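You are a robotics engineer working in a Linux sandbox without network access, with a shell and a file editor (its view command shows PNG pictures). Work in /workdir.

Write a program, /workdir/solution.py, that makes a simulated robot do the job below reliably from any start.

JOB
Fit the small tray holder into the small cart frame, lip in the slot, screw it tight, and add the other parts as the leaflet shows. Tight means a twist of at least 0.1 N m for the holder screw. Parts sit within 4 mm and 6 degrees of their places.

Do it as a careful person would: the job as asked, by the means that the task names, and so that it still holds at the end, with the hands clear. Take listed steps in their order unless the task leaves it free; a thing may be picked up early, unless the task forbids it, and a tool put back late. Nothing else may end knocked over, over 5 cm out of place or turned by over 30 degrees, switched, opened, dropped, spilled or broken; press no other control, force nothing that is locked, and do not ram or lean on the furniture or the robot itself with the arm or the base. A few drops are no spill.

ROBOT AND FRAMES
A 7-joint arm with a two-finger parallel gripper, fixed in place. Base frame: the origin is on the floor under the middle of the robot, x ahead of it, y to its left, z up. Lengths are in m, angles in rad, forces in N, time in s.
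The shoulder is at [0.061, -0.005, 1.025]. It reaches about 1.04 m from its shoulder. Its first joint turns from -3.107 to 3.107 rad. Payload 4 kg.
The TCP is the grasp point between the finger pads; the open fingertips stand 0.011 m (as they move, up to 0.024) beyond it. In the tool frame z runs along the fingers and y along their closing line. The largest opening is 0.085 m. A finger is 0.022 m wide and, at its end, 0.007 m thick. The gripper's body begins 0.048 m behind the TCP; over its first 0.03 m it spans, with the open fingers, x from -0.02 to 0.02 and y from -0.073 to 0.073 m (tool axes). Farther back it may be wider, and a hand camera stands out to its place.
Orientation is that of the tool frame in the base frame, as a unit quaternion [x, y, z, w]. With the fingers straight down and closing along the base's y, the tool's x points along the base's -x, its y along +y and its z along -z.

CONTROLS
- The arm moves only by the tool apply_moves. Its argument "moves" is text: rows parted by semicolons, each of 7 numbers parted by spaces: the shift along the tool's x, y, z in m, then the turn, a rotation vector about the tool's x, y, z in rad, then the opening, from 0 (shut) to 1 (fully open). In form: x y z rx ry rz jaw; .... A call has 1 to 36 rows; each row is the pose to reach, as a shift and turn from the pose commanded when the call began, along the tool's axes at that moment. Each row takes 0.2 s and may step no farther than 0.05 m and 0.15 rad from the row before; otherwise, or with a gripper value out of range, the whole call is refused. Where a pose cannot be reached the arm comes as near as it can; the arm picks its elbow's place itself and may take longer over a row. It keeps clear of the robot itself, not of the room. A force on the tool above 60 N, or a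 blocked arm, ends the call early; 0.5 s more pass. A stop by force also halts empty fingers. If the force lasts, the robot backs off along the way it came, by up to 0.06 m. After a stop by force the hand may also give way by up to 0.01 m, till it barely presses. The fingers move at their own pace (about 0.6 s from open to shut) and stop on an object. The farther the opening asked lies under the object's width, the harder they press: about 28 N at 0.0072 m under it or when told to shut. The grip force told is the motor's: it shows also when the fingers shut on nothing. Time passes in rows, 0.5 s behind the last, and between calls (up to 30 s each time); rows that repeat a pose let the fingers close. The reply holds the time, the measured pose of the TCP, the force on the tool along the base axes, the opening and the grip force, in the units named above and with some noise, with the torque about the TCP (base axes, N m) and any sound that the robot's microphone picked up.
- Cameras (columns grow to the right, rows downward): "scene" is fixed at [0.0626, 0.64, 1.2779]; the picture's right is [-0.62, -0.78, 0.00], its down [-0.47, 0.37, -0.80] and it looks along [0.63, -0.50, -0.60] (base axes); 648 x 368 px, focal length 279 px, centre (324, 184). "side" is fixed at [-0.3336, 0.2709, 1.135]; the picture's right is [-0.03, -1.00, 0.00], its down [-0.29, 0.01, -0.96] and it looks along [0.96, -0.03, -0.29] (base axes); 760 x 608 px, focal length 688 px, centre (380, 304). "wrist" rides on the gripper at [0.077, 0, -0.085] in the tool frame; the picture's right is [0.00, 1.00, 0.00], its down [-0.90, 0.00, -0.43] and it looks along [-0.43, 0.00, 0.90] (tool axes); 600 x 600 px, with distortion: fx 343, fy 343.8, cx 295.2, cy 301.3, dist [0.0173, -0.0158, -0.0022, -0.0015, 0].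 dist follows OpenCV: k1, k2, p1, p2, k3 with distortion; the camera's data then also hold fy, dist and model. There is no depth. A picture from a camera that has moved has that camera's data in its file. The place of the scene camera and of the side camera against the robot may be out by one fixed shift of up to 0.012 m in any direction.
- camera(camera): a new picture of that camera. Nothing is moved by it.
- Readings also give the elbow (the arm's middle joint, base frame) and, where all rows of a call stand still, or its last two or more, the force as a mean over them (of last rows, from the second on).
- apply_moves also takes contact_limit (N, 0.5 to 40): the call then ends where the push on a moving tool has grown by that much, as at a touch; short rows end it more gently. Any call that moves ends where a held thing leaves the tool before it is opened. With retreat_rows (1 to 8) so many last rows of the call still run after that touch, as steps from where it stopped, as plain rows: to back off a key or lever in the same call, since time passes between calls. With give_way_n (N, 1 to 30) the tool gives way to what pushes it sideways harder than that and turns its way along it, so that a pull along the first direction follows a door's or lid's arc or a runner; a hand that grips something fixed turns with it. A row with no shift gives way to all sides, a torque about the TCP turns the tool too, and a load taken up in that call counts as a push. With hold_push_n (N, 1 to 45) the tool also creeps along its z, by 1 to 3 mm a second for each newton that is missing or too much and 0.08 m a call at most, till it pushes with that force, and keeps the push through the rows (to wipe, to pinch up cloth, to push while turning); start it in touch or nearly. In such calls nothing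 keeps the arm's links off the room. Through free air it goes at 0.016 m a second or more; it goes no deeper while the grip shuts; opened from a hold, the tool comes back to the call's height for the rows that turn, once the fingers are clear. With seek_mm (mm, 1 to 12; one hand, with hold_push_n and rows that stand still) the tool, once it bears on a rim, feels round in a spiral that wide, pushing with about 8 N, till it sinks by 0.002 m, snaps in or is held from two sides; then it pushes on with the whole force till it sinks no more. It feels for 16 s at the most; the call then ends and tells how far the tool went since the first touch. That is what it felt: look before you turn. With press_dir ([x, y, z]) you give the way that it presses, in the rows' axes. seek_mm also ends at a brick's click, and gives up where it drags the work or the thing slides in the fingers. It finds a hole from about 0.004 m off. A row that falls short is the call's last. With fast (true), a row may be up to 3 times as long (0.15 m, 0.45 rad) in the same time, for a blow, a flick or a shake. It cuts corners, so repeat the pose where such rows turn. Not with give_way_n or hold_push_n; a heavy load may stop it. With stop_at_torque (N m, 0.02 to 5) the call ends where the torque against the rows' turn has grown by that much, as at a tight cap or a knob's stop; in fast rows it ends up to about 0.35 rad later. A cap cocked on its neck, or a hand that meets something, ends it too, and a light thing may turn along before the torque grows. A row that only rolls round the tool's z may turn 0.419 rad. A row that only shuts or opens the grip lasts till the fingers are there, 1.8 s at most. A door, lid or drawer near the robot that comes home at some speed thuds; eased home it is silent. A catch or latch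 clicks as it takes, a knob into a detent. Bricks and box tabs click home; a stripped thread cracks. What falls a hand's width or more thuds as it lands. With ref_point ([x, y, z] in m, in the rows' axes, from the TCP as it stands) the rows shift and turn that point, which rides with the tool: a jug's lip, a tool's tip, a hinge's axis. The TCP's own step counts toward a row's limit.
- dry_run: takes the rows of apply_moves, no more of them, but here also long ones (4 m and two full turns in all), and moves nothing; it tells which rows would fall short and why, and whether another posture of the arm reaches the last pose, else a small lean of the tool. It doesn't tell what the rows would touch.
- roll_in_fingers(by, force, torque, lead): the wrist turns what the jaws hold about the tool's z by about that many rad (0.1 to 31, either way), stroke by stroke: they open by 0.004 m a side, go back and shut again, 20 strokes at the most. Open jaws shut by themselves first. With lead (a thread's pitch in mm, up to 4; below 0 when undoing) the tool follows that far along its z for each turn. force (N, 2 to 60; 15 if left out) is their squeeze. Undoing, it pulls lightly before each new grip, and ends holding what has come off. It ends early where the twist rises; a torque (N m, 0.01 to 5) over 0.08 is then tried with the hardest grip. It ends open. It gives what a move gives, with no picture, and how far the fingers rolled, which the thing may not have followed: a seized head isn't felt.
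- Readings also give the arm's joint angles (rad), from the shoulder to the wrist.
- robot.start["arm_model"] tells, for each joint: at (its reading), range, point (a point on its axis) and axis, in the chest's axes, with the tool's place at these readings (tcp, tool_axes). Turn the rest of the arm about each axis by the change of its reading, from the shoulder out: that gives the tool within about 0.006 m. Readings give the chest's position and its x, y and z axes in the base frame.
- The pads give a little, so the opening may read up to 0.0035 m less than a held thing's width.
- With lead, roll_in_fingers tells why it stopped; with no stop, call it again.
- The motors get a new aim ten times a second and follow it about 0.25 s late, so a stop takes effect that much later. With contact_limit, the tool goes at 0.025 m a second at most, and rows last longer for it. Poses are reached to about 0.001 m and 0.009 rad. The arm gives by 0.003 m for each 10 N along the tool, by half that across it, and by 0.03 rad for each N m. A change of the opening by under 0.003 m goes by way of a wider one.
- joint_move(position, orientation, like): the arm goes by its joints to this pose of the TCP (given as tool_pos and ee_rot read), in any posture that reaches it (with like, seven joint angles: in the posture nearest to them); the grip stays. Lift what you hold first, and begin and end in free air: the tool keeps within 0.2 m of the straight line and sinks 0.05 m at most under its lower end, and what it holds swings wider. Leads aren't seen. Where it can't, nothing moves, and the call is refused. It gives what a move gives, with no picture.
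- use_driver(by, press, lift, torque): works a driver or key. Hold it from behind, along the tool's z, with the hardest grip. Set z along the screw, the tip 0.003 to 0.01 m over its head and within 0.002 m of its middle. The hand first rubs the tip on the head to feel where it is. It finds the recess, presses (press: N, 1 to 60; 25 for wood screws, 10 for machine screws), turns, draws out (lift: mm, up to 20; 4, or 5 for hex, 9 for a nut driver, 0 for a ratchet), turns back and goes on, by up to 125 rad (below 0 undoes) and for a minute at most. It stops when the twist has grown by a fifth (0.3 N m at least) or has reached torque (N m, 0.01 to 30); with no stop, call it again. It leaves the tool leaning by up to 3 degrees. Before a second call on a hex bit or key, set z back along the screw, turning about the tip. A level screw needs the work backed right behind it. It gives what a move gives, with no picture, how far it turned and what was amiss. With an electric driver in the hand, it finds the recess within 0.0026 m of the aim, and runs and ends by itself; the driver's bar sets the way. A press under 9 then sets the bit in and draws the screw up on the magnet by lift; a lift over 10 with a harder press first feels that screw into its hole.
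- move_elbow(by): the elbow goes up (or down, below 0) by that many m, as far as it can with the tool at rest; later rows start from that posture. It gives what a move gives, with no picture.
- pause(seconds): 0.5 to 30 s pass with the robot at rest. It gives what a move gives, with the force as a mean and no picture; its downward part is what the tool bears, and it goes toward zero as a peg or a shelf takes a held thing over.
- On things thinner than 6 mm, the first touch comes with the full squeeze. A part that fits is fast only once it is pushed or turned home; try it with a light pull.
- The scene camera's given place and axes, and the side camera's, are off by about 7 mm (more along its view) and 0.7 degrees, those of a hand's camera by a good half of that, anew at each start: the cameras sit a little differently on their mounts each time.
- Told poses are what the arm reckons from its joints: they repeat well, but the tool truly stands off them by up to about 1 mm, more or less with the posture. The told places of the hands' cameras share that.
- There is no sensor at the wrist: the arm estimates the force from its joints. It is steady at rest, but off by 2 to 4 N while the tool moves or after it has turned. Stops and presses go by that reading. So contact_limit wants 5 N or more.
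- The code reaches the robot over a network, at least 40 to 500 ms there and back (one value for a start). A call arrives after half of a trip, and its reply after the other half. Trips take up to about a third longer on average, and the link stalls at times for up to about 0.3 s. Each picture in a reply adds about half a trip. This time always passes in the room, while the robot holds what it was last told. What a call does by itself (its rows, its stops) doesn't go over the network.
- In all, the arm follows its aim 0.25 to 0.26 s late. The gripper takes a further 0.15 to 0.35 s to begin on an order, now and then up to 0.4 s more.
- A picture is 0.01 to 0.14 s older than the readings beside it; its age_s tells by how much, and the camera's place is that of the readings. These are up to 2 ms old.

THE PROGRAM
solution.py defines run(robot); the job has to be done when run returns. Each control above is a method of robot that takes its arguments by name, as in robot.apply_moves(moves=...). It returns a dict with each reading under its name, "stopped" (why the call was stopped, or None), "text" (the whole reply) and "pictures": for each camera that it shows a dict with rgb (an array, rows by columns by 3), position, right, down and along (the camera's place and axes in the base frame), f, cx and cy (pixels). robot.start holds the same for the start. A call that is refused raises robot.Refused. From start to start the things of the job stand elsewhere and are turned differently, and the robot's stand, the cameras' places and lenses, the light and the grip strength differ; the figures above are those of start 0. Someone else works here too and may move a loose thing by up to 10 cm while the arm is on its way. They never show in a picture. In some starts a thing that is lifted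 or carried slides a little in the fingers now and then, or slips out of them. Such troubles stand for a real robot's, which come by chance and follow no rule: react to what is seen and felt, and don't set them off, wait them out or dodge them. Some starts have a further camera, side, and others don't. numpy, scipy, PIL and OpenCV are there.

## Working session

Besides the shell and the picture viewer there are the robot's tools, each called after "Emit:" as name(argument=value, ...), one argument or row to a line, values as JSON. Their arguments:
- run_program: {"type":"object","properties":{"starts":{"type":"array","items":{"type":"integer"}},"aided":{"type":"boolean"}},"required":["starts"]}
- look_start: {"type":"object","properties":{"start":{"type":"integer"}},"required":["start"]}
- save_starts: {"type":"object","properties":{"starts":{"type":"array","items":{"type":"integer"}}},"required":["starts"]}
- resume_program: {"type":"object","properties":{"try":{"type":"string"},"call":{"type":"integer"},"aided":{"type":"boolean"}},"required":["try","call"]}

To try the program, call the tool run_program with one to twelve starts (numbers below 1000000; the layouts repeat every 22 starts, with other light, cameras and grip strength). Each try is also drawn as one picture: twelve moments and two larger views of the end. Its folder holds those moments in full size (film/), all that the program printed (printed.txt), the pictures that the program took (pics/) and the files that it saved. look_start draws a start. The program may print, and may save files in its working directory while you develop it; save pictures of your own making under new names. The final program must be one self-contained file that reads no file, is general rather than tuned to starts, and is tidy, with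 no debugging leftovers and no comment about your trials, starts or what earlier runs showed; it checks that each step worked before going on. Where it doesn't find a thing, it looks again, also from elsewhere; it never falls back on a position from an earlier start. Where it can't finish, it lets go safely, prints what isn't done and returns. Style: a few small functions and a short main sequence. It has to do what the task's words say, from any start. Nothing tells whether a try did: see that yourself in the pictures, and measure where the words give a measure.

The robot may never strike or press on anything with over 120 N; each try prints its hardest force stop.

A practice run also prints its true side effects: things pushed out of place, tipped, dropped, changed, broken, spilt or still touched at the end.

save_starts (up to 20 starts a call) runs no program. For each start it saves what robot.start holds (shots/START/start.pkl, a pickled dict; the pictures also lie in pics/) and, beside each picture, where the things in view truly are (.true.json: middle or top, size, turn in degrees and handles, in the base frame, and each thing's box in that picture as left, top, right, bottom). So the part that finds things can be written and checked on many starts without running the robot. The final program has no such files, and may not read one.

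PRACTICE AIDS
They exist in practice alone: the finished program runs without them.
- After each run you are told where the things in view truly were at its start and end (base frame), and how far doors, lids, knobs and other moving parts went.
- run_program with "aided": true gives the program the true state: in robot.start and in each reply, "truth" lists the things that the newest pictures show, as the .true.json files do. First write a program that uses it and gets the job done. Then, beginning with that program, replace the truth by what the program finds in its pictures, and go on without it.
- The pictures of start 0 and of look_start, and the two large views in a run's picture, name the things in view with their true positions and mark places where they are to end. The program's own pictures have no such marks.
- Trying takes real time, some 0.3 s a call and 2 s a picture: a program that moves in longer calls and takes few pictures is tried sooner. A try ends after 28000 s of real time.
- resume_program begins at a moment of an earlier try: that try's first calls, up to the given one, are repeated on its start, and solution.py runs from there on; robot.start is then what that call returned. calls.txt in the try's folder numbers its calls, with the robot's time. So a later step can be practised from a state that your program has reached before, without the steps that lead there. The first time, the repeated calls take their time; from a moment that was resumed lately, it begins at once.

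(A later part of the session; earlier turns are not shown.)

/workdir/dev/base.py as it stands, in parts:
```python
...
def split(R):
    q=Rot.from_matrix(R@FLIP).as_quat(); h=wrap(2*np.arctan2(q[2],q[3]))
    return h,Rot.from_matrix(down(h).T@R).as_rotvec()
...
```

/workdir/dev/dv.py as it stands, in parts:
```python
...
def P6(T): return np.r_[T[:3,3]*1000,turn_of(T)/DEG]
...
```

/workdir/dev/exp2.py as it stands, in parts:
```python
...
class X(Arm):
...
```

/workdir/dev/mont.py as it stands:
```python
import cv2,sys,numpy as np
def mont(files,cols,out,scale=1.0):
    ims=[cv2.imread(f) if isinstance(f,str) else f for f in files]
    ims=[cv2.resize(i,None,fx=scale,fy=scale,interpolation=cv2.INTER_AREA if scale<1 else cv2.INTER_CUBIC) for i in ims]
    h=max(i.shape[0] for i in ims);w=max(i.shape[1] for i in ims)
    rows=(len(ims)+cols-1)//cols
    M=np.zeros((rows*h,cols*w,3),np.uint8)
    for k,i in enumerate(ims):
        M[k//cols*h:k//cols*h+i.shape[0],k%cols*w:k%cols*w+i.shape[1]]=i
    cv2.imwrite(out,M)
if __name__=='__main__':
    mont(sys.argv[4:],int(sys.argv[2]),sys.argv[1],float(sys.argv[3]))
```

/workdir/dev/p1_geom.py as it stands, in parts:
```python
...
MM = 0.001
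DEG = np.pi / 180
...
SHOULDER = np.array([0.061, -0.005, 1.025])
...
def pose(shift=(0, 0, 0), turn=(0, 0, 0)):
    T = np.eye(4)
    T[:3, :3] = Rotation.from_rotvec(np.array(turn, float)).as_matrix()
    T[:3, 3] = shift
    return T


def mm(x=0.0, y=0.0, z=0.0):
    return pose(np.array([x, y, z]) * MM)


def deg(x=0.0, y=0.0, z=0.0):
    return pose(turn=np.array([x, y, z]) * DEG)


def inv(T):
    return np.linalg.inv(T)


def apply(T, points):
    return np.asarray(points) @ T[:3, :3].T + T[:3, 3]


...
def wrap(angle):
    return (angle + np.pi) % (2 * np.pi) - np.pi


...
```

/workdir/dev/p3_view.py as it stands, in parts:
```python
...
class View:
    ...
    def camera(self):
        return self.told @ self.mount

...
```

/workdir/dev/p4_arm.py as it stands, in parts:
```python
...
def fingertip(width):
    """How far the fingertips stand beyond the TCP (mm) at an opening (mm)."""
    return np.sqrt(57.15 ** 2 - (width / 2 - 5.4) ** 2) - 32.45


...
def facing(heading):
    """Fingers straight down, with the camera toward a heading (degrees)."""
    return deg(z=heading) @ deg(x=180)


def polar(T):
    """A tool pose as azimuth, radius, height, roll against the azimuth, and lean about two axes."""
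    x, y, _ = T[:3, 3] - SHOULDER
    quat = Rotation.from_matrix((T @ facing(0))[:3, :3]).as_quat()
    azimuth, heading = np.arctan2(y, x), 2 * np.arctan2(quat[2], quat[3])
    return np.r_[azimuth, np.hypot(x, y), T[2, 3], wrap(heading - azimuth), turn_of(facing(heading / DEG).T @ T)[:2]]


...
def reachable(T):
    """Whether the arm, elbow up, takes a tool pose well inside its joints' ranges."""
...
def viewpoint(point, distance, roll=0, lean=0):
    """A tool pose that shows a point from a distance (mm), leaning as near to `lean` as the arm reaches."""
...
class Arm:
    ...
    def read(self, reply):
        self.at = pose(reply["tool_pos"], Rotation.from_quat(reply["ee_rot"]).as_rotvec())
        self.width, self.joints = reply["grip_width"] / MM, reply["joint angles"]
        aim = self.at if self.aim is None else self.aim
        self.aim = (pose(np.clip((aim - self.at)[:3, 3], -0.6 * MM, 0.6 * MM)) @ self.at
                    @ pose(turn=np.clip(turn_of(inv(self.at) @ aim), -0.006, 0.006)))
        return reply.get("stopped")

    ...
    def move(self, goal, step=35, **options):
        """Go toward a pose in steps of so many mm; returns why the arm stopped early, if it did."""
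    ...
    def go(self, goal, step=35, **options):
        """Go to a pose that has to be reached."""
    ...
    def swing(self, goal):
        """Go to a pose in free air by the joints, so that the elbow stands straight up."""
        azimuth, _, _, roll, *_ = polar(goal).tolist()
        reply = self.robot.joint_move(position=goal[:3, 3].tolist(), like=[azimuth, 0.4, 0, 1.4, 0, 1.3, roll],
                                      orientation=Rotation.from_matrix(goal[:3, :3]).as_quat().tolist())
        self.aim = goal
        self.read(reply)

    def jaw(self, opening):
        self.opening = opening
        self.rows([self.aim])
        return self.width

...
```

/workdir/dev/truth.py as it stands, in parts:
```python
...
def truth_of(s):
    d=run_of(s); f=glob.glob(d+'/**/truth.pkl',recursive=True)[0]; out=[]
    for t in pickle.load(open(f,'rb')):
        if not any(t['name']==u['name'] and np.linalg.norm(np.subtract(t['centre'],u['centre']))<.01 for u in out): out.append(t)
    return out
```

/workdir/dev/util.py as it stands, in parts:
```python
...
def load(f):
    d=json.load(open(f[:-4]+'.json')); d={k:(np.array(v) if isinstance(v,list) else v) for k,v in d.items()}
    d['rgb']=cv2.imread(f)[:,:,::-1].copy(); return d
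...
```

```bash
cd /workdir && cat dev/p3_view.py dev/p4_arm.py
```

```text
# ---------------------------------------------------------------- fitting shapes to pictures

class View:
    """One picture. `mount` is how the camera truly sits against its told place."""

    def __init__(self, picture, mount, blockers=()):
        self.told = np.eye(4)
        self.told[:3] = np.column_stack([picture[k] for k in ("right", "down", "along", "position")])
        self.mount, self.blockers = mount, list(blockers)
        self.focal = np.array([picture["f"], picture.get("fy", picture["f"])])
        self.centre = np.array([picture["cx"], picture["cy"]])
        self.dist = np.array(picture.get("dist", np.zeros(5)), float)
        self.rgb = np.asarray(picture["rgb"])
        red, green, blue = cv2.split(np.log(cv2.GaussianBlur(self.rgb.astype(np.float32), (0, 0), 0.7) + 25))
        self.tones = cv2.merge([np.exp((red + green + blue) / 3) / 130, 2 * (red - green), 2 * (green - blue)])

    @property
    def camera(self):
        return self.told @ self.mount

    def project(self, points):
        """Pixels of points; those behind the camera land outside the picture."""
        local = apply(inv(self.camera), points)
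        flat = local[..., :2] / np.maximum(local[..., 2:], 0.02 * norm(local)[..., None])
        x, y = np.moveaxis(np.clip(flat, -1, 1), -1, 0)
        k1, k2, p1, p2, k3 = self.dist
        r = x * x + y * y
        gain = r * (k1 + r * (k2 + r * k3))
        bend = [x * gain + 2 * p1 * x * y + p2 * (r + 2 * x * x), y * gain + p1 * (r + 2 * y * y) + 2 * p2 * x * y]
        return (flat + np.stack(bend, -1)) * self.focal + self.centre

    def uncovered(self, others):
        """A mask of the pixels that show neither the fingers nor one of the others."""
        mask = np.ones(self.rgb.shape[:2], np.float32)
        for shape, T in self.blockers + list(others):
            for solid in shape.solids:
                cv2.fillConvexPoly(mask, cv2.convexHull(self.project(apply(T, solid)).round().astype(np.int32)), 0)
        return cv2.erode(mask, np.ones((5, 5)), borderValue=0)

    def sees(self, points, others=()):
        pixels = self.project(points)
        seen = ((pixels > 4) & (pixels < np.array(self.rgb.shape[1::-1]) - 5)).all(-1)
        for shape, T in self.blockers + list(others):
            seen[seen] = ~shape.hides(apply(inv(T), points[seen]), apply(inv(T), self.camera[:3, 3]))
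        return seen

    def edges(self, shape, T, reach, others=()):
        """Outline points, their normals in the picture, and the place and strength of the edge found near each."""
        index = shape.outline(apply(inv(T), self.camera[:3, 3]))
        index = index[self.sees(apply(T, shape.points[index]), others)]
        points = shape.points[index]
        if not len(index):
            return points, np.zeros((0, 2)), np.zeros((0, 2)), np.zeros(0)
        pixels = self.project(apply(T, points))
        along = unit(self.project(apply(T, points + shape.tangents[index] * 0.1 * MM)) - pixels)
        across = along[:, ::-1] * [1, -1]
        offsets = np.arange(-2 * reach - 3, 2 * reach + 4) / 2
        lines = pixels[:, None] + offsets[:, None] * across[:, None]
        profile = np.mean([sample(self.tones, lines + k * along[:, None]) for k in (-1.5, 0, 1.5)], axis=0)
        slope = norm(profile[:, 2:] - profile[:, :-2])
        before, here, after, offsets = slope[:, :-2], slope[:, 1:-1], slope[:, 2:], offsets[2:-2]
        peaks = here * ((here >= before) & (here > after))
        best = np.arange(len(index)), (np.sqrt(peaks) * np.exp(-0.5 * (offsets / reach) ** 2)).argmax(1)
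        fine = 0.25 * (after - before)[best] / np.maximum((2 * here - before - after)[best], 1e-6)
        shift = offsets[best[1]] + np.clip(fine, -0.25, 0.25)
        return points, across, pixels + shift[:, None] * across, peaks[best]


def sample(image, pixels):
    return cv2.remap(image, pixels.astype(np.float32), None, cv2.INTER_LINEAR, borderMode=cv2.BORDER_REPLICATE)


ON_BENCH = (10, 10, 0.01, 0.001, 0.001, 10)
RIGID = (1e-4,) * 6


def fit(shape, T, views, play=ON_BENCH, others=(), reaches=(8, 8, 5, 5, 3, 3, 2, 2), mount_play=RIGID):
    """Lay a shape's outline on the edges in the views; returns its pose and the share of outline confirmed.

    `play` is how far the pose may be off (mm along, degrees about the base axes), and `mount_play`
    the same for the camera on its mount, which is corrected in place.
    """
    scale = np.r_[play, mount_play] * np.tile(np.repeat([MM, DEG], 3), 2)
    total, share = np.zeros(12), 0.0
    for reach in reaches:
        middle = T[:3, 3]
        slopes, misses, strengths = [], [], []
        for view in views:
            points, across, found, strength = view.edges(shape, T, reach, others)
            points, camera = apply(T, points), view.camera
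            pixels = view.project(points)
            push = np.stack([((view.project(points + e * 1e-5) - pixels) * across).sum(1) / 1e-5 for e in np.eye(3)], 1)
            slopes.append(np.hstack([push, np.cross(points - middle, push), -push @ camera[:3, :3],
                                     -np.cross(points - camera[:3, 3], push) @ camera[:3, :3]]))
            misses.append(((found - pixels) * across).sum(1))
            strengths.append(strength)
        slope, miss, strength = np.vstack(slopes) * scale, np.concatenate(misses), np.concatenate(strengths)
        if len(miss) < 10:
            return T, 0.0
        weight = np.clip(strength / 0.08, 0, 1) ** 2 / (1 + (3 * miss / reach) ** 2)
        step = np.linalg.solve((slope.T * weight) @ slope + np.eye(12), (slope.T * weight) @ miss - total)
        total += step
        step *= scale
        T = pose(middle + step[:3], step[3:6]) @ pose(-middle) @ T
        views[0].mount[:] = views[0].mount @ pose(step[6:9], step[9:])
        share = np.mean((abs(miss) < 1.2) & (strength > 0.035))
    return T, share


def plan_view(views, grid, tint, others):
    """How much each point of a level grid differs from the bench by a tint, from 0 to 1."""
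    total, weights = 0, 0.05
    for view in views:
        pixels, sight = view.project(grid), view.camera[:3, 3] - grid
        weight = sample(view.uncovered(others), pixels) * (sight[..., 2] / norm(sight) ** 2) ** 4
        if weight.any():
            value = sample(view.tones @ np.float32(tint), pixels)
            total = total + weight * np.clip(value - np.median(value[weight > 0.2 * weight.max()]), -0.1, 1)
            weights = weights + weight
    return np.float32(np.zeros(grid.shape[:2]) + total / weights)


def stencil(shape, T, cell):
    """A filter that rewards a shape's footprint and penalises a band round it."""
    half = int(norm(apply(T, shape.points)[:, :2]).max() / cell) + 5
    inside = np.zeros((2 * half + 1,) * 2, np.float32)
    for solid in shape.solids:
        cv2.fillConvexPoly(inside, cv2.convexHull((apply(T, solid)[:, :2] / cell + half).round().astype(np.int32)), 1)
    band = cv2.dilate(inside, cv2.getStructuringElement(cv2.MORPH_ELLIPSE, (9, 9))) - inside
    return inside / inside.sum() - band / band.sum()


def candidates(kind, rest, views, area, others, count):
    """The likeliest poses, with scores, of a kind of thing lying as in `rest` within an area (pose, half sizes)."""
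    middle, half_x, half_y = area
    cell = np.clip(kind.shape.radius / 20, 1.5 * MM, 4 * MM)
    x, y = np.meshgrid(np.arange(-half_x, half_x, cell), np.arange(-half_y, half_y, cell))
    level = kind.level * apply(rest, kind.shape.points)[:, 2].max()
    plan = plan_view(views, apply(middle, np.dstack([x, y, np.full_like(x, level)])), kind.tint, others)
    upright = rest[2, 2] > 0.99
    turns = [deg(z=a) @ rest for a in range(0, kind.symmetry if upright else 360, 6 if cell > 2 * MM else 15)]
    scores = np.array([cv2.filter2D(plan, -1, stencil(kind.shape, T, cell), borderType=cv2.BORDER_CONSTANT) for T in turns])
    best, turn = scores.max(0), scores.argmax(0)
    for _ in range(count):
        at = np.unravel_index(best.argmax(), best.shape)
        yield middle @ pose((x[at], y[at], 0)) @ turns[turn[at]], best[at]
        best[np.hypot(x - x[at], y - y[at]) < 12 * MM] = -1


def nearest_views(views, shape, T, others):
    """The three views that show most of a shape."""
    points = apply(T, shape.points[::len(shape.points) // 40 + 1])
    return sorted(views, key=lambda v: -v.sees(points, others).sum() / norm((v.camera - T)[:3, 3]) ** 2)[:3]


def find(kind, views, area, others):
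    """The pose of the best match for a kind of thing, and how sure the match is."""
    found = []
    for rest in kind.rests:
        for T, score in candidates(kind, rest, views, area, others, 4):
            near = nearest_views(views, kind.shape, T, others)
            for turn in range(0, kind.symmetry if rest[2, 2] > 0.99 else 1, 90):
                U, share = fit(kind.shape, T @ deg(z=turn), near, others=others)
                found.append((U, share * score, share, score))
    return sorted(found, key=lambda match: -match[1])


# ---------------------------------------------------------------- the arm

class Fault(Exception):
    """A step did not work out."""


def need(condition, trouble):
    if not condition:
        raise Fault(trouble)


def fingertip(width):
    """How far the fingertips stand beyond the TCP (mm) at an opening (mm)."""
    return np.sqrt(57.15 ** 2 - (width / 2 - 5.4) ** 2) - 32.45


@lru_cache(None)
def fingers(width):
    h, t = width / 2, fingertip(width)
    return Shape(faint=mirrored(
        box(-11, 11, h, h + 7.5, t - 20, t), box(-11, 11, h, h + 14, t - 38, t - 22) + oblong(-11, 11, h, h + 7, t - 12),
        oblong(-14, 14, h, h + 18, t - 36) + oblong(-20, 20, h, h + 32, t - 46) + box(-20, 20, 6, 68, -95, -62 - h / 3), axis=1)
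        + [box(-20, 20, -40, 40, -95, -55), ring(39, -75) + ring(39, -100)], step=5)


WRIST = Shape(faint=[ring(40, -88) + ring(52, -97) + ring(52, -330), box(40, 104, -24, 24, -130, -76)], step=10)


def hand(T, width):
    return [(fingers(round(width)), T), (WRIST, T)]


def facing(heading):
    """Fingers straight down, with the camera toward a heading (degrees)."""
    return deg(z=heading) @ deg(x=180)


def polar(T):
    """A tool pose as azimuth, radius, height, roll against the azimuth, and lean about two axes."""
    x, y, _ = T[:3, 3] - SHOULDER
    quat = Rotation.from_matrix((T @ facing(0))[:3, :3]).as_quat()
    azimuth, heading = np.arctan2(y, x), 2 * np.arctan2(quat[2], quat[3])
    return np.r_[azimuth, np.hypot(x, y), T[2, 3], wrap(heading - azimuth), turn_of(facing(heading / DEG).T @ T)[:2]]


def from_polar(azimuth, radius, height, roll, *lean):
    return (pose(SHOULDER * [1, 1, 0], azimuth * UP) @ pose((radius, 0, height))
            @ facing(roll / DEG) @ pose(turn=(*lean, 0)))


def reachable(T):
    """Whether the arm, elbow up, takes a tool pose well inside its joints' ranges."""
    wrist = T[:3, 3] - HAND_LENGTH * T[:3, 2] - SHOULDER
    span = norm(wrist)
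    if not 0.258 < span < 0.728 or abs(polar(T)[3]) > 3.0:
        return False
    pitch = np.arccos(wrist[2] / span) + np.arccos((span ** 2 + FOREARM ** 2 - UPPER_ARM ** 2) / (2 * span * FOREARM))
    R = (pose(turn=np.arctan2(wrist[1], wrist[0]) * UP) @ pose(turn=(0, pitch, 0))).T @ T
    return abs(np.arctan2(R[1, 2], R[0, 2])) < 1.9 and R[2, 2] > np.cos(1.97) and abs(np.arctan2(R[2, 1], R[2, 0])) < 3.0


def viewpoint(point, distance, roll=0, lean=0):
    """A tool pose that shows a point from a distance (mm), leaning as near to `lean` as the arm reaches."""
    x, y, _ = point - SHOULDER
    for more in sorted(range(-25, 61, 5), key=abs):
        T = (pose(point, np.arctan2(y, x) * UP) @ deg(y=-lean - more) @ facing(roll)
             @ mm(0.12 * distance - 77, 0, 85 - distance))
        if reachable(T):
            return T


class Arm:
    """Moves, grips and looks. `at` is the measured pose of the tool and `aim` the commanded one."""

    def __init__(self, robot):
        self.robot, self.mount, self.opening, self.aim = robot, np.eye(4), 85, None
        self.read(robot.start)

    def read(self, reply):
        self.at = pose(reply["tool_pos"], Rotation.from_quat(reply["ee_rot"]).as_rotvec())
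        self.width, self.joints = reply["grip_width"] / MM, reply["joint angles"]
        aim = self.at if self.aim is None else self.aim
        self.aim = (pose(np.clip((aim - self.at)[:3, 3], -0.6 * MM, 0.6 * MM)) @ self.at
                    @ pose(turn=np.clip(turn_of(inv(self.at) @ aim), -0.006, 0.006)))
        return reply.get("stopped")

    def rows(self, poses, **options):
        steps = [inv(self.aim) @ T for T in poses]
        moves = "; ".join(" ".join(f"{v:.6f}" for v in (*T[:3, 3], *turn_of(T), self.opening / 85)) for T in steps)
        reply = self.robot.apply_moves(moves=moves, **options)
        self.aim = poses[-1]
        return self.read(reply)

    def path(self, goal, step):
        """Poses that lead to the goal round the robot's column, without overwinding the wrist."""
        a, b = polar(self.aim), polar(goal)
        a[3] = b[3] + wrap(a[3] - b[3]) if abs(wrap(a[3] - b[3])) < 0.15 else self.joints[6] + wrap(a[3] - self.joints[6])
        change = b - a
        shift = norm(change[:3] * [max(a[1], b[1]), 1, 1])
        turn = np.hypot(change[0] + change[3], norm(change[4:]))
        count = int(max(shift / (step * MM), turn / 0.11)) + 1
        return [from_polar(*(a + change * k / count)) for k in range(1, count + 1)]

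    def move(self, goal, step=35, **options):
        """Go toward a pose in steps of so many mm; returns why the arm stopped early, if it did."""
        poses = self.path(goal, step) + [goal]
        while poses:
            stopped = self.rows(poses[:26], **options)
            if stopped or len(poses) <= 26:
                return stopped
            need(norm((self.at - poses[25])[:3, 3]) < 0.1, "the way is out of reach")
            poses = self.path(goal, step) + [goal]

    def go(self, goal, step=35, **options):
        """Go to a pose that has to be reached."""
        for _ in range(3):
            stopped = self.move(goal, step, **options)
            need(not stopped, stopped)
            if close(self.at, goal, 1.5, 1.2):
                return
        raise Fault("a pose is out of reach")

    def swing(self, goal):
        """Go to a pose in free air by the joints, so that the elbow stands straight up."""
        azimuth, _, _, roll, *_ = polar(goal).tolist()
        reply = self.robot.joint_move(position=goal[:3, 3].tolist(), like=[azimuth, 0.4, 0, 1.4, 0, 1.3, roll],
                                      orientation=Rotation.from_matrix(goal[:3, :3]).as_quat().tolist())
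        self.aim = goal
        self.read(reply)

    def jaw(self, opening):
        self.opening = opening
        self.rows([self.aim])
        return self.width

    def look(self):
        picture = self.robot.camera(camera="wrist")["pictures"]["wrist"]
        return View(picture, self.mount, hand(self.at, self.width)[:1])
```

```bash
cd /workdir && cat dev/exp2.py dev/mk.sh dev/dv.py dev/truth.py; echo ------; cat /tmp/t.py; ls runs | tail -50
```

```text
F=mm(479.9,44.24,740)@deg(z=-90.03)
M10=pose(np.array([3.56,-0.22,4.38])*MM,np.array([0.46,0.12,-0.21])*DEG)
np.set_printoptions(suppress=True,precision=1,linewidth=170)
def P6(T): return np.r_[T[:3,3]*1000,turn_of(T)/DEG]
class X(Arm):
    def __init__(s,robot):
        if 'tool_pos' not in robot.start: robot.start.update(robot.pause(seconds=.5))
        Arm.__init__(s,robot); s.mount[:]=M10; s.opening=s.width if s.o['gripper_force']<2 else 0; s.opening=min(85,s.opening)
    def read(s,o): s.o=o; return Arm.read(s,o)
    def say(s,t=''):
        o=s.o; print(t,'pos',np.round(apply(inv(F),s.at[:3,3])*1000,1),'F',o['ft_force'],o['wrist_torque'],'w',o['grip_width'],o['gripper_force'],{k:(v[:70] if isinstance(v,str) and 'in row' in v else v) for k,v in o.items() if v is not None and 'in row' not in k and k not in ('text','truth','pictures','elbow','chest axes','chest position','joint angles','ee_rot',"joints allow a turn about the tool's z of",'tool_pos','ft_force','wrist_torque','grip_width','gripper_force','mean force','stops so far')})
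    def over(s,G,z=0.93):
        s.go(mm(z=max(0,z-s.aim[2,3])*1000)@s.aim); s.go(mm(z=(z-G[2,3])*1000)@G)
    def truth(s,*names):
        o=s.robot.camera(camera='wrist')
        for t in o.get('truth',[]):
            if any(n in t['name'] for n in names): print('   T',t['name'],np.round(apply(inv(F),t['centre'])*1000),'yaw',t['yaw']+90,'tilt',t['tilt'])
        return View(o['pictures']['wrist'],s.mount,hand(s.at,s.width)[:1])
cat /workdir/dev/p[1-4]_*.py /workdir/dev/exp2.py - > /workdir/solution.py
import sys,glob,json,pickle,time; sys.path.insert(0,'/workdir/dev')
from util import load,save,gam
from mont import mont
for _f in sorted(glob.glob('/workdir/dev/p[0-9]*_*.py')): exec(compile(open(_f).read(),_f,'exec'))
np.set_printoptions(suppress=True,precision=2,linewidth=170)
def P6(T): return np.r_[T[:3,3]*1000,turn_of(T)/DEG]
def overlay(v,items,crop=None,s=2,g=0.7,others=()):
    im=cv2.resize(gam(v.rgb,g)[:,:,::-1],None,fx=s,fy=s,interpolation=cv2.INTER_CUBIC); allp=[]
    for sh,T in items:
        i=sh.outline(apply(inv(T),v.camera[:3,3])); P=apply(T,sh.points[i]); P=P[v.sees(P,others)]
        for u in (v.project(P)+.5)*s-.5: cv2.circle(im,(int(u[0]*8),int(u[1]*8)),7,(0,255,0),-1,cv2.LINE_AA,3); allp.append(u)
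    if crop:
        c=(np.min(allp,0)+np.max(allp,0))/2 if allp else (300*s,200*s); im=cv2.getRectSubPix(im,crop,(float(int(c[0]))+.5,float(int(c[1]))+.5))
    return im
def edge_report(sh,T,views,minn=12,others=()):
    G={}
    for v in views:
        pts,ac,fo,st=v.edges(sh,T,3,others); px=v.project(apply(T,pts)); miss=((fo-px)*ac).sum(1)
        push=np.stack([((v.project(apply(T,pts+e*1e-5))-px)*ac).sum(1)/1e-2 for e in np.eye(3)],1)
        for p,a,m,s in zip(pts,push,miss,st):
            t=sh.tangents[norm(sh.points-p).argmin()]
            if abs(t).max()<0.9999 or s<0.04: continue
            k=tuple('*' if abs(t[i])>.5 else '%.1f'%(p[i]*1000) for i in range(3)); G.setdefault(k,[]).append(np.r_[a,m])
    for k in sorted(G):
        A=np.array(G[k])
        if len(A)<minn: continue
        w=np.ones(len(A))
        for _ in range(6):
            H=(A[:,:3].T*w)@A[:,:3]+np.eye(3)*0.01*len(A); x=np.linalg.solve(H,(A[:,:3].T*w)@A[:,3]); w=1/(1+((A[:,3]-A[:,:3]@x)/.5)**2)
        print('   %-22s n=%d'%(','.join(k),len(A)),x.round(1),end='\n')
from truth import *
from types import SimpleNamespace as NS
CAM=np.array([[0,-.903,-.43,.077],[1,0,0,0],[0,-.43,.903,-.085],[0,0,0,1]])
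def vload(f,M,w=85):
    v=View(load(f),M); v.tool=v.told@inv(CAM); v.blockers=hand(v.tool,w)[:1]; return v
def wpics(run): return sorted(glob.glob('/workdir/runs/%s/pics/*wrist.png'%run),key=lambda f:int(f.split('/')[-1].split('_')[0]))
import pickle,glob,numpy as np,os
def run_of(s): return glob.glob('/workdir/runs/01[56]_start%d'%(s%22))[0]
def truth_of(s):
    d=run_of(s); f=glob.glob(d+'/**/truth.pkl',recursive=True)[0]; out=[]
    for t in pickle.load(open(f,'rb')):
        if not any(t['name']==u['name'] and np.linalg.norm(np.subtract(t['centre'],u['centre']))<.01 for u in out): out.append(t)
    return out
------
exec(open('/workdir/dev/dv.py').read())
CAL=pickle.load(open('dev/cal.pkl','rb'))
def rest(sh,R):
    p=apply(R,sh.points); return pose(-np.r_[(p.min(0)+p.max(0))[:2]/2,p[:,2].min()])@R
I=np.eye(4); G=(0,-.6,-1.1)
def K(n,sh,t,sy,r=(),l=.75,up=True): return NS(name=n,shape=sh,tint=t,symmetry=sy,rests=[I]*up+[rest(sh,R) for R in r],level=l)
KS=[K('leaflet',LEAFLET,G,1,[deg(z=a) for a in (-8,-4,0,4,8)],l=0,up=False),K('tray holder',HOLDER,G,360),K('drip tray',TRAY,G,360),K('cup',CUP,G,180),K('foil',FOIL,G,180),K('driver',DRIVER,(0,-1.2,-.3),1,[deg(y=86.5)],up=False),K('strainer',STRAINER,(0,0,1),1,l=.35),K('clip',CLIP,(0,.7,-.3),180,[deg(y=90)])]+[K('r screw',SCREW,G,1,[deg(y=82)],l=.85)]*2
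for s in map(int,sys.argv[1:]):
    F,M=CAL[s]; V=[vload(f,M) for f in wpics('024_start%d'%s)[3:]]; t0=time.time(); tr=truth_of(s)
    F,sh=fit(FRAME,F,V,mount_play=(4,4,4,.5,.5,.5)); print(P6(F),P6(M),'%.2f'%sh)
    B=F@mm(-275,100); B,sh=fit(BLOCK,B,nearest_views(V,BLOCK,B,[]),play=(10,10,3,.001,.001,10)); print(s,'block',P6(inv(F)@B).round(1),'%.2f'%sh)
    O=[(SURROUNDS,F),(FRAME,F),(BLOCK,B)]
    for k in KS:
        R=find(k,V,(F@mm(0,30),.59,.27) if k.name!='leaflet' else (F@mm(0,300),.36,.2),O); T=R[0][0]; c=apply(T,k.shape.middle)
        e=min([(np.array(t['centre'])-c)*1000 for t in tr if k.name in t['name']] or [np.zeros(3)],key=norm)
        alt=[r for r in R if not (norm((r[0]-T)[:3,3])<.005 and (abs(r[0][:3,0]@T[:3,0])>.99 and (k.symmetry==180 or r[0][:3,0]@T[:3,0]>0) or k.symmetry==1))]
        print('  %s %s %.2f/%.2f (%.2f/%.2f)%s'%(k.name[-6:],e[:2].round().astype(int),*R[0][2:],*(alt[0][2:] if alt else (0,0)),' L' if T[2,2]<.9 else ''),end=';'); O.append((k.shape,T))
        if k.name=='leaflet': print(P6(inv(F)@T)[[0,1,5]].round(),end='')
    R=find(k,V,(F@mm(0,30),.59,.27),O); print(' 3rd %.2f/%.2f'%R[0][2:],(apply(inv(F),R[0][0][:3,3])*1000).round(),'%.0fs'%(time.time()-t0))
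010_start10
011_start10
012_start10
013_start10
014_start10
015_start0
015_start1
015_start10
015_start2
015_start3
015_start4
015_start5
015_start6
015_start7
015_start8
015_start9
016_start11
016_start12
016_start13
016_start14
016_start15
016_start16
016_start17
016_start18
016_start19
016_start20
016_start21
017_start10
018_start10
019_start10
020_start10
021_start1
021_start10
021_start12
021_start18
021_start21
022_start1
023_start1
024_start22
024_start23
024_start24
024_start25
024_start26
024_start27
024_start28
024_start29
024_start30
024_start38
024_start41
024_start43
```

View /workdir/start0/pics/000_scene.png

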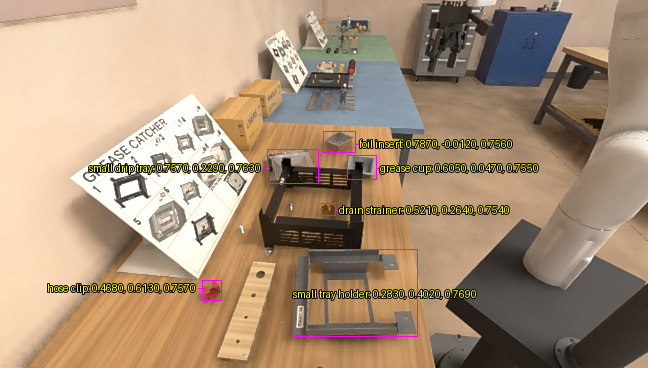

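```bash
cd /workdir && python -c "
exec(open('dev/dv.py').read())
FR=pickle.load(open('dev/frames.pkl','rb'))
print(type(FR))
for s in range(22):
    F=FR[s]; 
    print(s,'F',P6(F)[[0,1,5]].round(),'shoulder',(apply(inv(F),SHOULDER)*1000)[:2].round(),end=' | ')
    for t in sorted(truth_of(s),key=lambda t:t['name']):
        print(t['name'].split()[-1][:6],(apply(inv(F),t['centre'])*1000).round().astype(int)[:2],int(wrap((t.get('yaw',0)-P6(F)[5])*DEG)/DEG),end='; ')
    print()
print(truth_of(0))
"; ls runs/024_start22 runs/024_start22/pics | head -60
```

```text
<class 'dict'>
0 F [520. 298. -45.] shoulder [-112. -539.] | strain [ 25 -24] -95; insert [408 -33] 142; cup [ 237 -119] 173; screw [-78 189] -174; screw [21 80] -56; clip [-259  187] 48; tray [217 117] -161; holder [-242  -94] 6; 
1 F [584. -58. -90.] shoulder [ -47. -522.] | screwd [-451  -76] 115; strain [-430   89] 33; insert [461 -75] 110; cup [ 209 -127] 115; screw [-137  -74] -140; screw [-72  47] -29; clip [-37  68] 1; tray [340 143] -13; holder [-286 -103] -177; 
2 F [596. 160. -45.] shoulder [-265. -493.] | screwd [-429  -99] 94; strain [50 33] 118; insert [ 433 -144] -76; cup [-45 -61] -176; screw [-131    4] 179; screw [-150   34] -35; clip [-291   38] 110; tray [267  -9] -3; holder [-277  -98] 3; 
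3 F [ 332. -416. -135.] shoulder [ -98. -482.] | screwd [-453   24] 106; strain [ -15 -168] -105; insert [ 388 -102] -93; cup [ 195 -152] -74; screw [-87  34] -65; screw [-384  283] -82; clip [-40 -48] -148; tray [214  63] -85; holder [-289  -81] 5; 
4 F [ 633. -203.  -90.] shoulder [-198. -570.] | screwd [-445 -105] 91; strain [-140 -155] 34; insert [ 359 -114] -19; cup [  48 -172] 10; screw [-129  161] -136; screw [-406   74] 132; clip [ 19 -56] -32; tray [324  66] 2; holder [-273  -60] 0; 
5 F [ 580. -159.  -90.] shoulder [-154. -517.] | screwd [-449  -23] 102; strain [-106  165] 162; insert [ 368 -141] -66; cup [ 133 -184] -161; screw [65 -5] -95; screw [-48  27] 111; clip [ 12 153] -169; tray [266  58] -44; holder [-260  -97] -76; 
6 F [ 531. -151.  -90.] shoulder [-144. -470.] | screwd [-434  -47] 97; strain [-323  186] -59; insert [ 473 -134] 27; cup [ 31 -18] -122; screw [-395  188] -18; screw [110 167] 60; clip [-140  146] -111; tray [361  52] 99; holder [-282  -86] -2; 
7 F [ 426. -413.  -90.] shoulder [-406. -365.] | screwd [-459   32] 85; strain [ 52 -33] 96; insert [ 415 -122] -168; cup [ 237 -123] 154; screw [-8 87] -147; screw [-445  178] 15; clip [-52 -68] -68; tray [271 106] 144; grate [-879 -130] 89; holder [-268  -89] 2; 
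8 F [384. 371. -45.] shoulder [  37. -494.] | strain [-419  170] -72; insert [ 237 -149] -107; leafle [  4 308] -6; cup [ -8 -56] -165; screw [-29  44] 109; screw [-77  30] 69; clip [-255  162] 117; tray [309  34] 161; holder [-254 -111] 114; 
9 F [ 480. -205.  -90.] shoulder [-202. -417.] | screwd [-411  -79] 66; strain [-443   67] 18; insert [479 -58] 51; leafle [ 73 309] -1; cup [ 260 -143] -78; screw [85 21] -54; screw [ 23 129] -76; clip [23 38] 31; tray [230  77] 67; holder [-228  -84] 0; 
10 F [477.  50. -90.] shoulder [  54. -417.] | strain [-77 144] 95; insert [ 412 -155] 25; leafle [  3 340] 0; cup [ 266 -106] -154; screw [ -41 -150] 104; screw [-38  11] 133; clip [-264  266] 153; tray [314 100] -91; holder [-283  -73] 5; 
11 F [581. -59. -90.] shoulder [ -52. -515.] | screwd [-435  -66] 82; strain [61 55] -25; insert [396  20] 37; cup [ 276 -153] -12; screw [11 64] -163; screw [-353  195] -25; clip [-316   56] 116; tray [223  59] -100; holder [-261 -102] 17; 
12 F [ 525. -111.  -90.] shoulder [-102. -465.] | screwd [-470   39] 118; strain [-157   12] -17; insert [450  15] -6; cup [28 20] -118; screw [-65 -12] -36; screw [-342  228] 140; clip [  4 139] -12; tray [243 -66] -62; holder [-296  -82] 177; 
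13 F [ 526. -100.  -90.] shoulder [-101. -464.] | screwd [-424  -56] 79; strain [-118  171] -149; insert [ 429 -141] -119; cup [ 251 -138] -159; screw [-37 -27] -87; screw [-180   47] -178; clip [-382  159] -161; tray [350  99] 126; holder [-271  -95] -9; 
14 F [ 442. -305. -134.] shoulder [  50. -483.] | screwd [-355  -94] 89; strain [-67 -18] -68; insert [343 -95] -87; cup [ 202 -134] -89; screw [-407   70] 107; screw [-99 177] 19; clip [-188  181] -95; tray [281  98] 42; holder [-227  -89] 4; 
15 F [ 531. -204.  -91.] shoulder [-194. -471.] | screwd [-459   19] 79; strain [-308  195] -179; insert [ 338 -139] -135; leafle [ 50 337] 0; cup [189 -47] 84; screw [-302  306] -152; screw [ 23 185] 14; clip [-51  34] -88; tray [266 132] 84; holder [-252  -64] -96; 
16 F [ 581. -314. -135.] shoulder [ 146. -588.] | strain [-104 -175] 91; insert [ 443 -130] 0; cup [ 275 -135] 151; screw [-85  39] -67; clip [-161   14] 21; tray [264 105] 74; holder [-296  -93] 0; 
17 F [ 534. -107.  -90.] shoulder [-103. -472.] | screwd [-447   13] 83; strain [-295   -4] -123; insert [508 -79] 105; cup [-36  36] -2; screw [-260  209] 163; screw [-339  152] -11; clip [-80 171] -118; tray [296 -50] 108; holder [-246 -136] 88; 
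18 F [ 475. -154.  -90.] shoulder [-153. -414.] | screwd [-423  -10] 91; strain [17 52] -37; insert [ 406 -134] 70; cup [195 -56] 139; screw [-77  34] -11; screw [-316   37] 104; clip [-140  -77] -56; tray [275 117] 90; holder [-281 -101] -2; 
19 F [ 578. -259.  -90.] shoulder [-252. -518.] | screwd [-447   49] 89; strain [-23  17] -147; insert [ 443 -131] 144; cup [232 -71] -131; screw [-291   50] 158; screw [-312  161] 0; clip [-353  163] -92; tray [341 142] -25; holder [-257  -83] 2; 
20 F [516. 231. -45.] shoulder [-156. -489.] | screwd [-441   20] 112; strain [44 45] 100; insert [428 -93] -106; cup [  14 -161] -72; screw [-41 163] -103; screw [86 -8] 35; clip [-117 -213] 5; tray [247  48] 99; holder [-280  -65] 0; 
21 F [586. 156. -45.] shoulder [-253. -484.] | screwd [-427  -66] 91; strain [77 24] 22; insert [ 333 -163] 18; cup [ 185 -138] 157; screw [-306  177] 8; screw [-336  244] -38; clip [-197  193] -46; tray [329  56] -75; holder [-276  -72] -12; 
[{'name': 'small tray holder', 'centre': [0.283, 0.402, 0.769], 'size': [0.17, 0.215, 0.058], 'yaw': -38.0, 'tilt': 0, 'foot_top_z': [0.74, 0.798]}, {'name': 'grease cup', 'centre': [0.605, 0.047, 0.755], 'size': [0.11, 0.09, 0.03], 'yaw': 129.0, 'tilt': 0, 'foot_top_z': [0.74, 0.77]}, {'name': 'foil insert', 'centre': [0.787, -0.012, 0.756], 'size': [0.097, 0.077, 0.033], 'yaw': 98.0, 'tilt': 0, 'foot_top_z': [0.74, 0.773]}, {'name': 'small drip tray', 'centre': [0.757, 0.229, 0.763], 'size': [0.162, 0.152, 0.046], 'yaw': 154.0, 'tilt': 0, 'foot_top_z': [0.74, 0.786]}, {'name': 'drain strainer', 'centre': [0.521, 0.264, 0.754], 'size': [0.04, 0.04, 0.028], 'yaw': -140.0, 'tilt': 0, 'foot_top_z': [0.74, 0.768]}, {'name': 'holder screw', 'centre': [0.598, 0.487, 0.751], 'size': [0.011, 0.011, 0.022], 'yaw': 141.0, 'tilt':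 0, 'foot_top_z': [0.74, 0.762]}, {'name': 'holder screw', 'centre': [0.592, 0.34, 0.751], 'size': [0.011, 0.011, 0.022], 'yaw': -101.0, 'tilt': 0, 'foot_top_z': [0.74, 0.762]}, {'name': 'hose clip', 'centre': [0.468, 0.613, 0.757], 'size': [0.018, 0.028, 0.035], 'yaw': 4.0, 'tilt': 0, 'foot_top_z': [0.74, 0.775]}]
runs/024_start22:
calls.txt
film
film.png
pics
printed.txt
solution.py

runs/024_start22/pics:
000_scene.json
000_scene.png
000_side.json
000_side.png
000_wrist.json
000_wrist.png
004_wrist.json
004_wrist.png
008_wrist.json
008_wrist.png
012_wrist.json
012_wrist.png
016_wrist.json
016_wrist.png
020_wrist.json
020_wrist.png
024_wrist.json
024_wrist.png
027_wrist.json
027_wrist.png
029_wrist.json
029_wrist.png
032_wrist.json
032_wrist.png
034_wrist.json
034_wrist.png
037_wrist.json
037_wrist.png
039_wrist.json
039_wrist.png
042_wrist.json
042_wrist.png
044_wrist.json
044_wrist.png
046_wrist.json
046_wrist.png
049_wrist.json
049_wrist.png
```

```bash
cd /workdir && sh dev/mk.sh <<'E'
def run(robot):
    global F
    F=mm(442,-305,740)@deg(z=-134.5)
    a=X(robot)
    def tr(name):
        o=robot.camera(camera='wrist')
        for t in o.get('truth',[]):
            if name in t['name']: return t
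    def where(name,xy):
        a.go(mm(z=max(0,.9-a.aim[2,3])*1000)@a.aim)
        a.swing(viewpoint(apply(F,np.r_[xy,0]*MM),300)); robot.pause(seconds=.5)
        t=tr(name); return pose((*t['centre'][:2],.74))@deg(z=t['yaw'])
    def test(label,name,xy,G,op,cl):
        T=where(name,xy)
        P=[T@G@deg(z=z) for z in (0,180)]; P=sorted([p for p in P if reachable(p)],key=lambda p:abs(polar(p)[3]))[0]
        a.opening=op; a.go(mm(z=70)@P); a.go(mm(z=15)@P); st=a.move(P,2,contact_limit=8)
        w=a.jaw(cl); f=a.o['gripper_force']; t0=tr(name)
        s2=a.move(mm(z=60)@P,15); robot.pause(seconds=1); t1=tr(name); w1=a.width
        a.move(mm(40,0,100)@P); a.move(mm(z=60)@P);robot.pause(seconds=3); t2=tr(name)
        print(label,'stop',st,s2,'w %.1f %.1f f %.1f'%(w,w1,f),[(((np.array(t['centre'])-T[:3,3])*1000).round(),t['tilt']) if t else None for t in (t0,t1,t2)])
        a.move(mm(z=12)@P,15); a.move(P,2,contact_limit=8); a.jaw(op); a.move(mm(z=70)@P)
    def G(p,h,w,tilt=0): return mm(*p)@facing(h)@deg(x=tilt)@mm(z=-fingertip(w))
    test('cup wall 13','cup',(202,-134),G((0,39.5,22),0,9,-13),26,0)
    test('cup wall 0','cup',(202,-134),G((0,40.5,26),0,9),26,0)
    test('cup spread','cup',(202,-134),G((0,0,20),0,55),42,85)
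    test('foil','foil',(343,-95),G((0,0,28),0,77),85,72)
    test('tray thick','drip tray',(281,98),G((0,-68,32.5),0,10),28,0)
    test('tray wide','drip tray',(281,98),G((0,-62,25),90,46),62,0)
    test('tray wall','drip tray',(281,98),G((0,75.5,23.5),0,1),18,0)
    test('strainer','strainer',(-67,-18),G((0,0,13),0,13),28,0)
E
```

```text
(no output)
```

Emit:
run_program(
  starts=[14],
  aided=true,
)

```text
start 14: the program crashed; ended at 220 s after 146 calls; force stops 1, the hardest at 69 N; side effects: none; picture: runs/025_start14/film.png
truly, at the start (base frame, m): small tray holder middle [0.537, -0.081, 0.769], turned -130.0 degrees; grease cup middle [0.205, -0.356, 0.755], turned 136.0 degrees; foil insert middle [0.134, -0.483, 0.756], turned 138.0 degrees; small drip tray middle [0.315, -0.575, 0.763], turned -92.0 degrees; drain strainer middle [0.476, -0.244, 0.754], turned 157.0 degrees; holder screw middle [0.777, -0.063, 0.751], turned -27.0 degrees; holder screw middle [0.638, -0.358, 0.751], turned -115.0 degrees; hose clip middle [0.703, -0.298, 0.757], turned 130.0 degrees; cross screwdriver middle [0.623, 0.014, 0.755], turned -45.0 degrees
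truly, at the end (base frame, m): small tray holder middle [0.537, -0.081, 0.769], turned -130.0 degrees; grease cup middle [0.18, -0.381, 0.755], turned 135.0 degrees; foil insert middle [0.134, -0.484, 0.756], turned 138.0 degrees; small drip tray middle [0.345, -0.577, 0.763], turned -92.0 degrees; drain strainer middle [0.476, -0.244, 0.754], turned 157.0 degrees; holder screw middle [0.777, -0.063, 0.751], turned -27.0 degrees; holder screw middle [0.638, -0.358, 0.751], turned -115.0 degrees; hose clip middle [0.703, -0.298, 0.757], turned 130.0 degrees; cross screwdriver middle [0.623, 0.014, 0.755], turned -45.0 degrees; grease catcher leaflet middle [0.655, -0.554, 0.873], turned -134.0 degrees
cup wall 13 stop None None w 8.8 5.6 f 23.0 [(array([-1., -1., 15.]), 0), (array([-15., -15.,  54.]), 43), (array([-15., -16.,  54.]), 43)]
cup wall 0 stop None stopped in row 3: the held thing left the tool; the commanded pose is now the measured one w 8.8 0.0 f 22.8 [(array([ 0., -1., 15.]), 0), (array([ 0., -2., 15.]), 0), (array([ 0., -2., 15.]), 0)]
cup spread stop None None w 85.1 85.1 f 0.1 [(array([-3., -2., 15.]), 0), (array([-3., -2., 15.]), 0), (array([-3., -2., 15.]), 0)]
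foil stop None None w 73.5 73.1 f 4.6 [(array([ 0., -1., 16.]), 0), (array([ 0., -1., 76.]), 0), (array([ 0., -1., 76.]), 0)]
tray thick stop None None w 12.3 12.3 f 23.3 [(array([ 0.,  0., 23.]), 0), (array([ 1.,  0., 82.]), 1), (array([ 1.,  0., 82.]), 1)]
tray wide stop None None w 47.9 47.9 f 22.9 [(array([ 0.,  0., 23.]), 0), (array([-16.,   0.,  46.]), 35), (array([-16.,   0.,  45.]), 34)]
tray wall stop None stopped in row 5: the held thing left the tool; the commanded pose is now the measured one w 1.8 0.0 f 17.1 [(array([ 1.,  0., 23.]), 0), (array([29.,  0., 23.]), 0), (array([29.,  0., 23.]), 0)]
Traceback (most recent call last):
  File "solution.py", line 536, in run
    test('strainer','strainer',(-67,-18),G((0,0,13),0,13),28,0)
    ~~~~^^^^^^^^^^^^^^^^^^^^^^^^^^^^^^^^^^^^^^^^^^^^^^^^^^^^^^^
  File "solution.py", line 522, in test
    a.opening=op; a.go(mm(z=70)@P); a.go(mm(z=15)@P); st=a.move(P,2,contact_limit=8)
                                    ~~~~^^^^^^^^^^^^
  File "solution.py", line 468, in go
    need(not stopped, stopped)
    ~~~~^^^^^^^^^^^^^^^^^^^^^^
  File "solution.py", line 359, in need
    raise Fault(trouble)
<run_path>.Fault: stopped in row 3: the force on the tool passed its limit at 69 N (the readings are from after the stop); the commanded pose is now the measured one
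```

View /workdir/runs/025_start14/film.png

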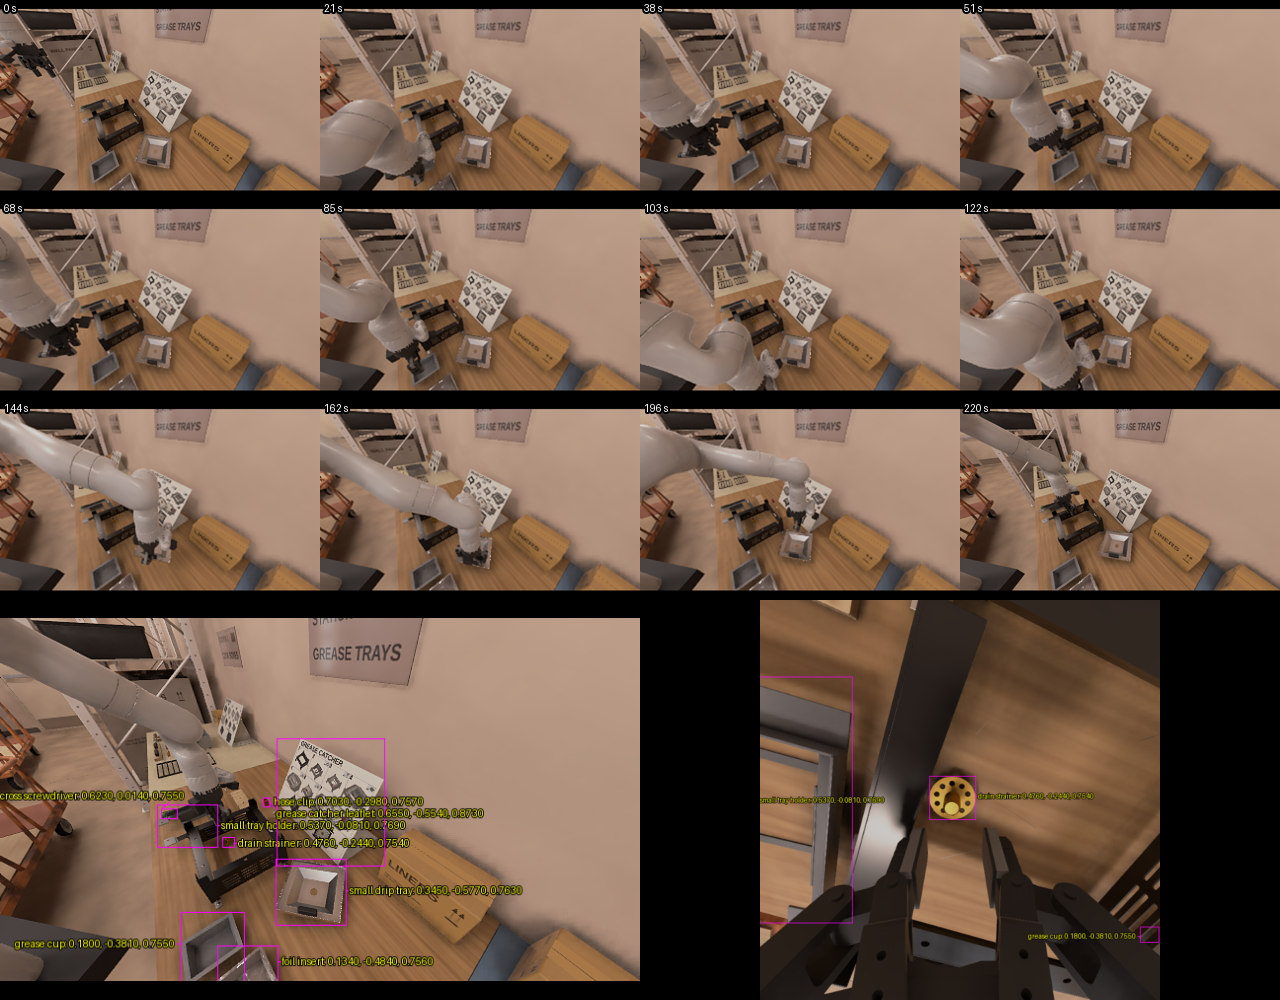

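```bash
cd /workdir && ls runs/025_start14/pics/*wrist.png | tr '\n' ' ' && python dev/mont.py /tmp/m.png 4 0.7 $(ls runs/025_start14/pics/*wrist.png | sed -n '2,5p;7p;11,12p;16p')
```

```text
runs/025_start14/pics/000_wrist.png runs/025_start14/pics/005_wrist.png runs/025_start14/pics/011_wrist.png runs/025_start14/pics/015_wrist.png runs/025_start14/pics/020_wrist.png runs/025_start14/pics/030_wrist.png runs/025_start14/pics/036_wrist.png runs/025_start14/pics/039_wrist.png runs/025_start14/pics/044_wrist.png runs/025_start14/pics/055_wrist.png runs/025_start14/pics/061_wrist.png runs/025_start14/pics/065_wrist.png runs/025_start14/pics/070_wrist.png runs/025_start14/pics/080_wrist.png runs/025_start14/pics/086_wrist.png runs/025_start14/pics/089_wrist.png runs/025_start14/pics/095_wrist.png runs/025_start14/pics/104_wrist.png runs/025_start14/pics/110_wrist.png runs/025_start14/pics/114_wrist.png runs/025_start14/pics/119_wrist.png runs/025_start14/pics/128_wrist.png runs/025_start14/pics/134_wrist.png runs/025_start14/pics/137_wrist.png runs/025_start14/pics/142_wrist.png runs/025_start14/pics/151_wrist.png runs/025_start14/pics/156_wrist.png runs/025_start14/pics/160_wrist.png runs/025_start14/pics/164_wrist.png runs/025_start14/pics/173_wrist.png 
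```

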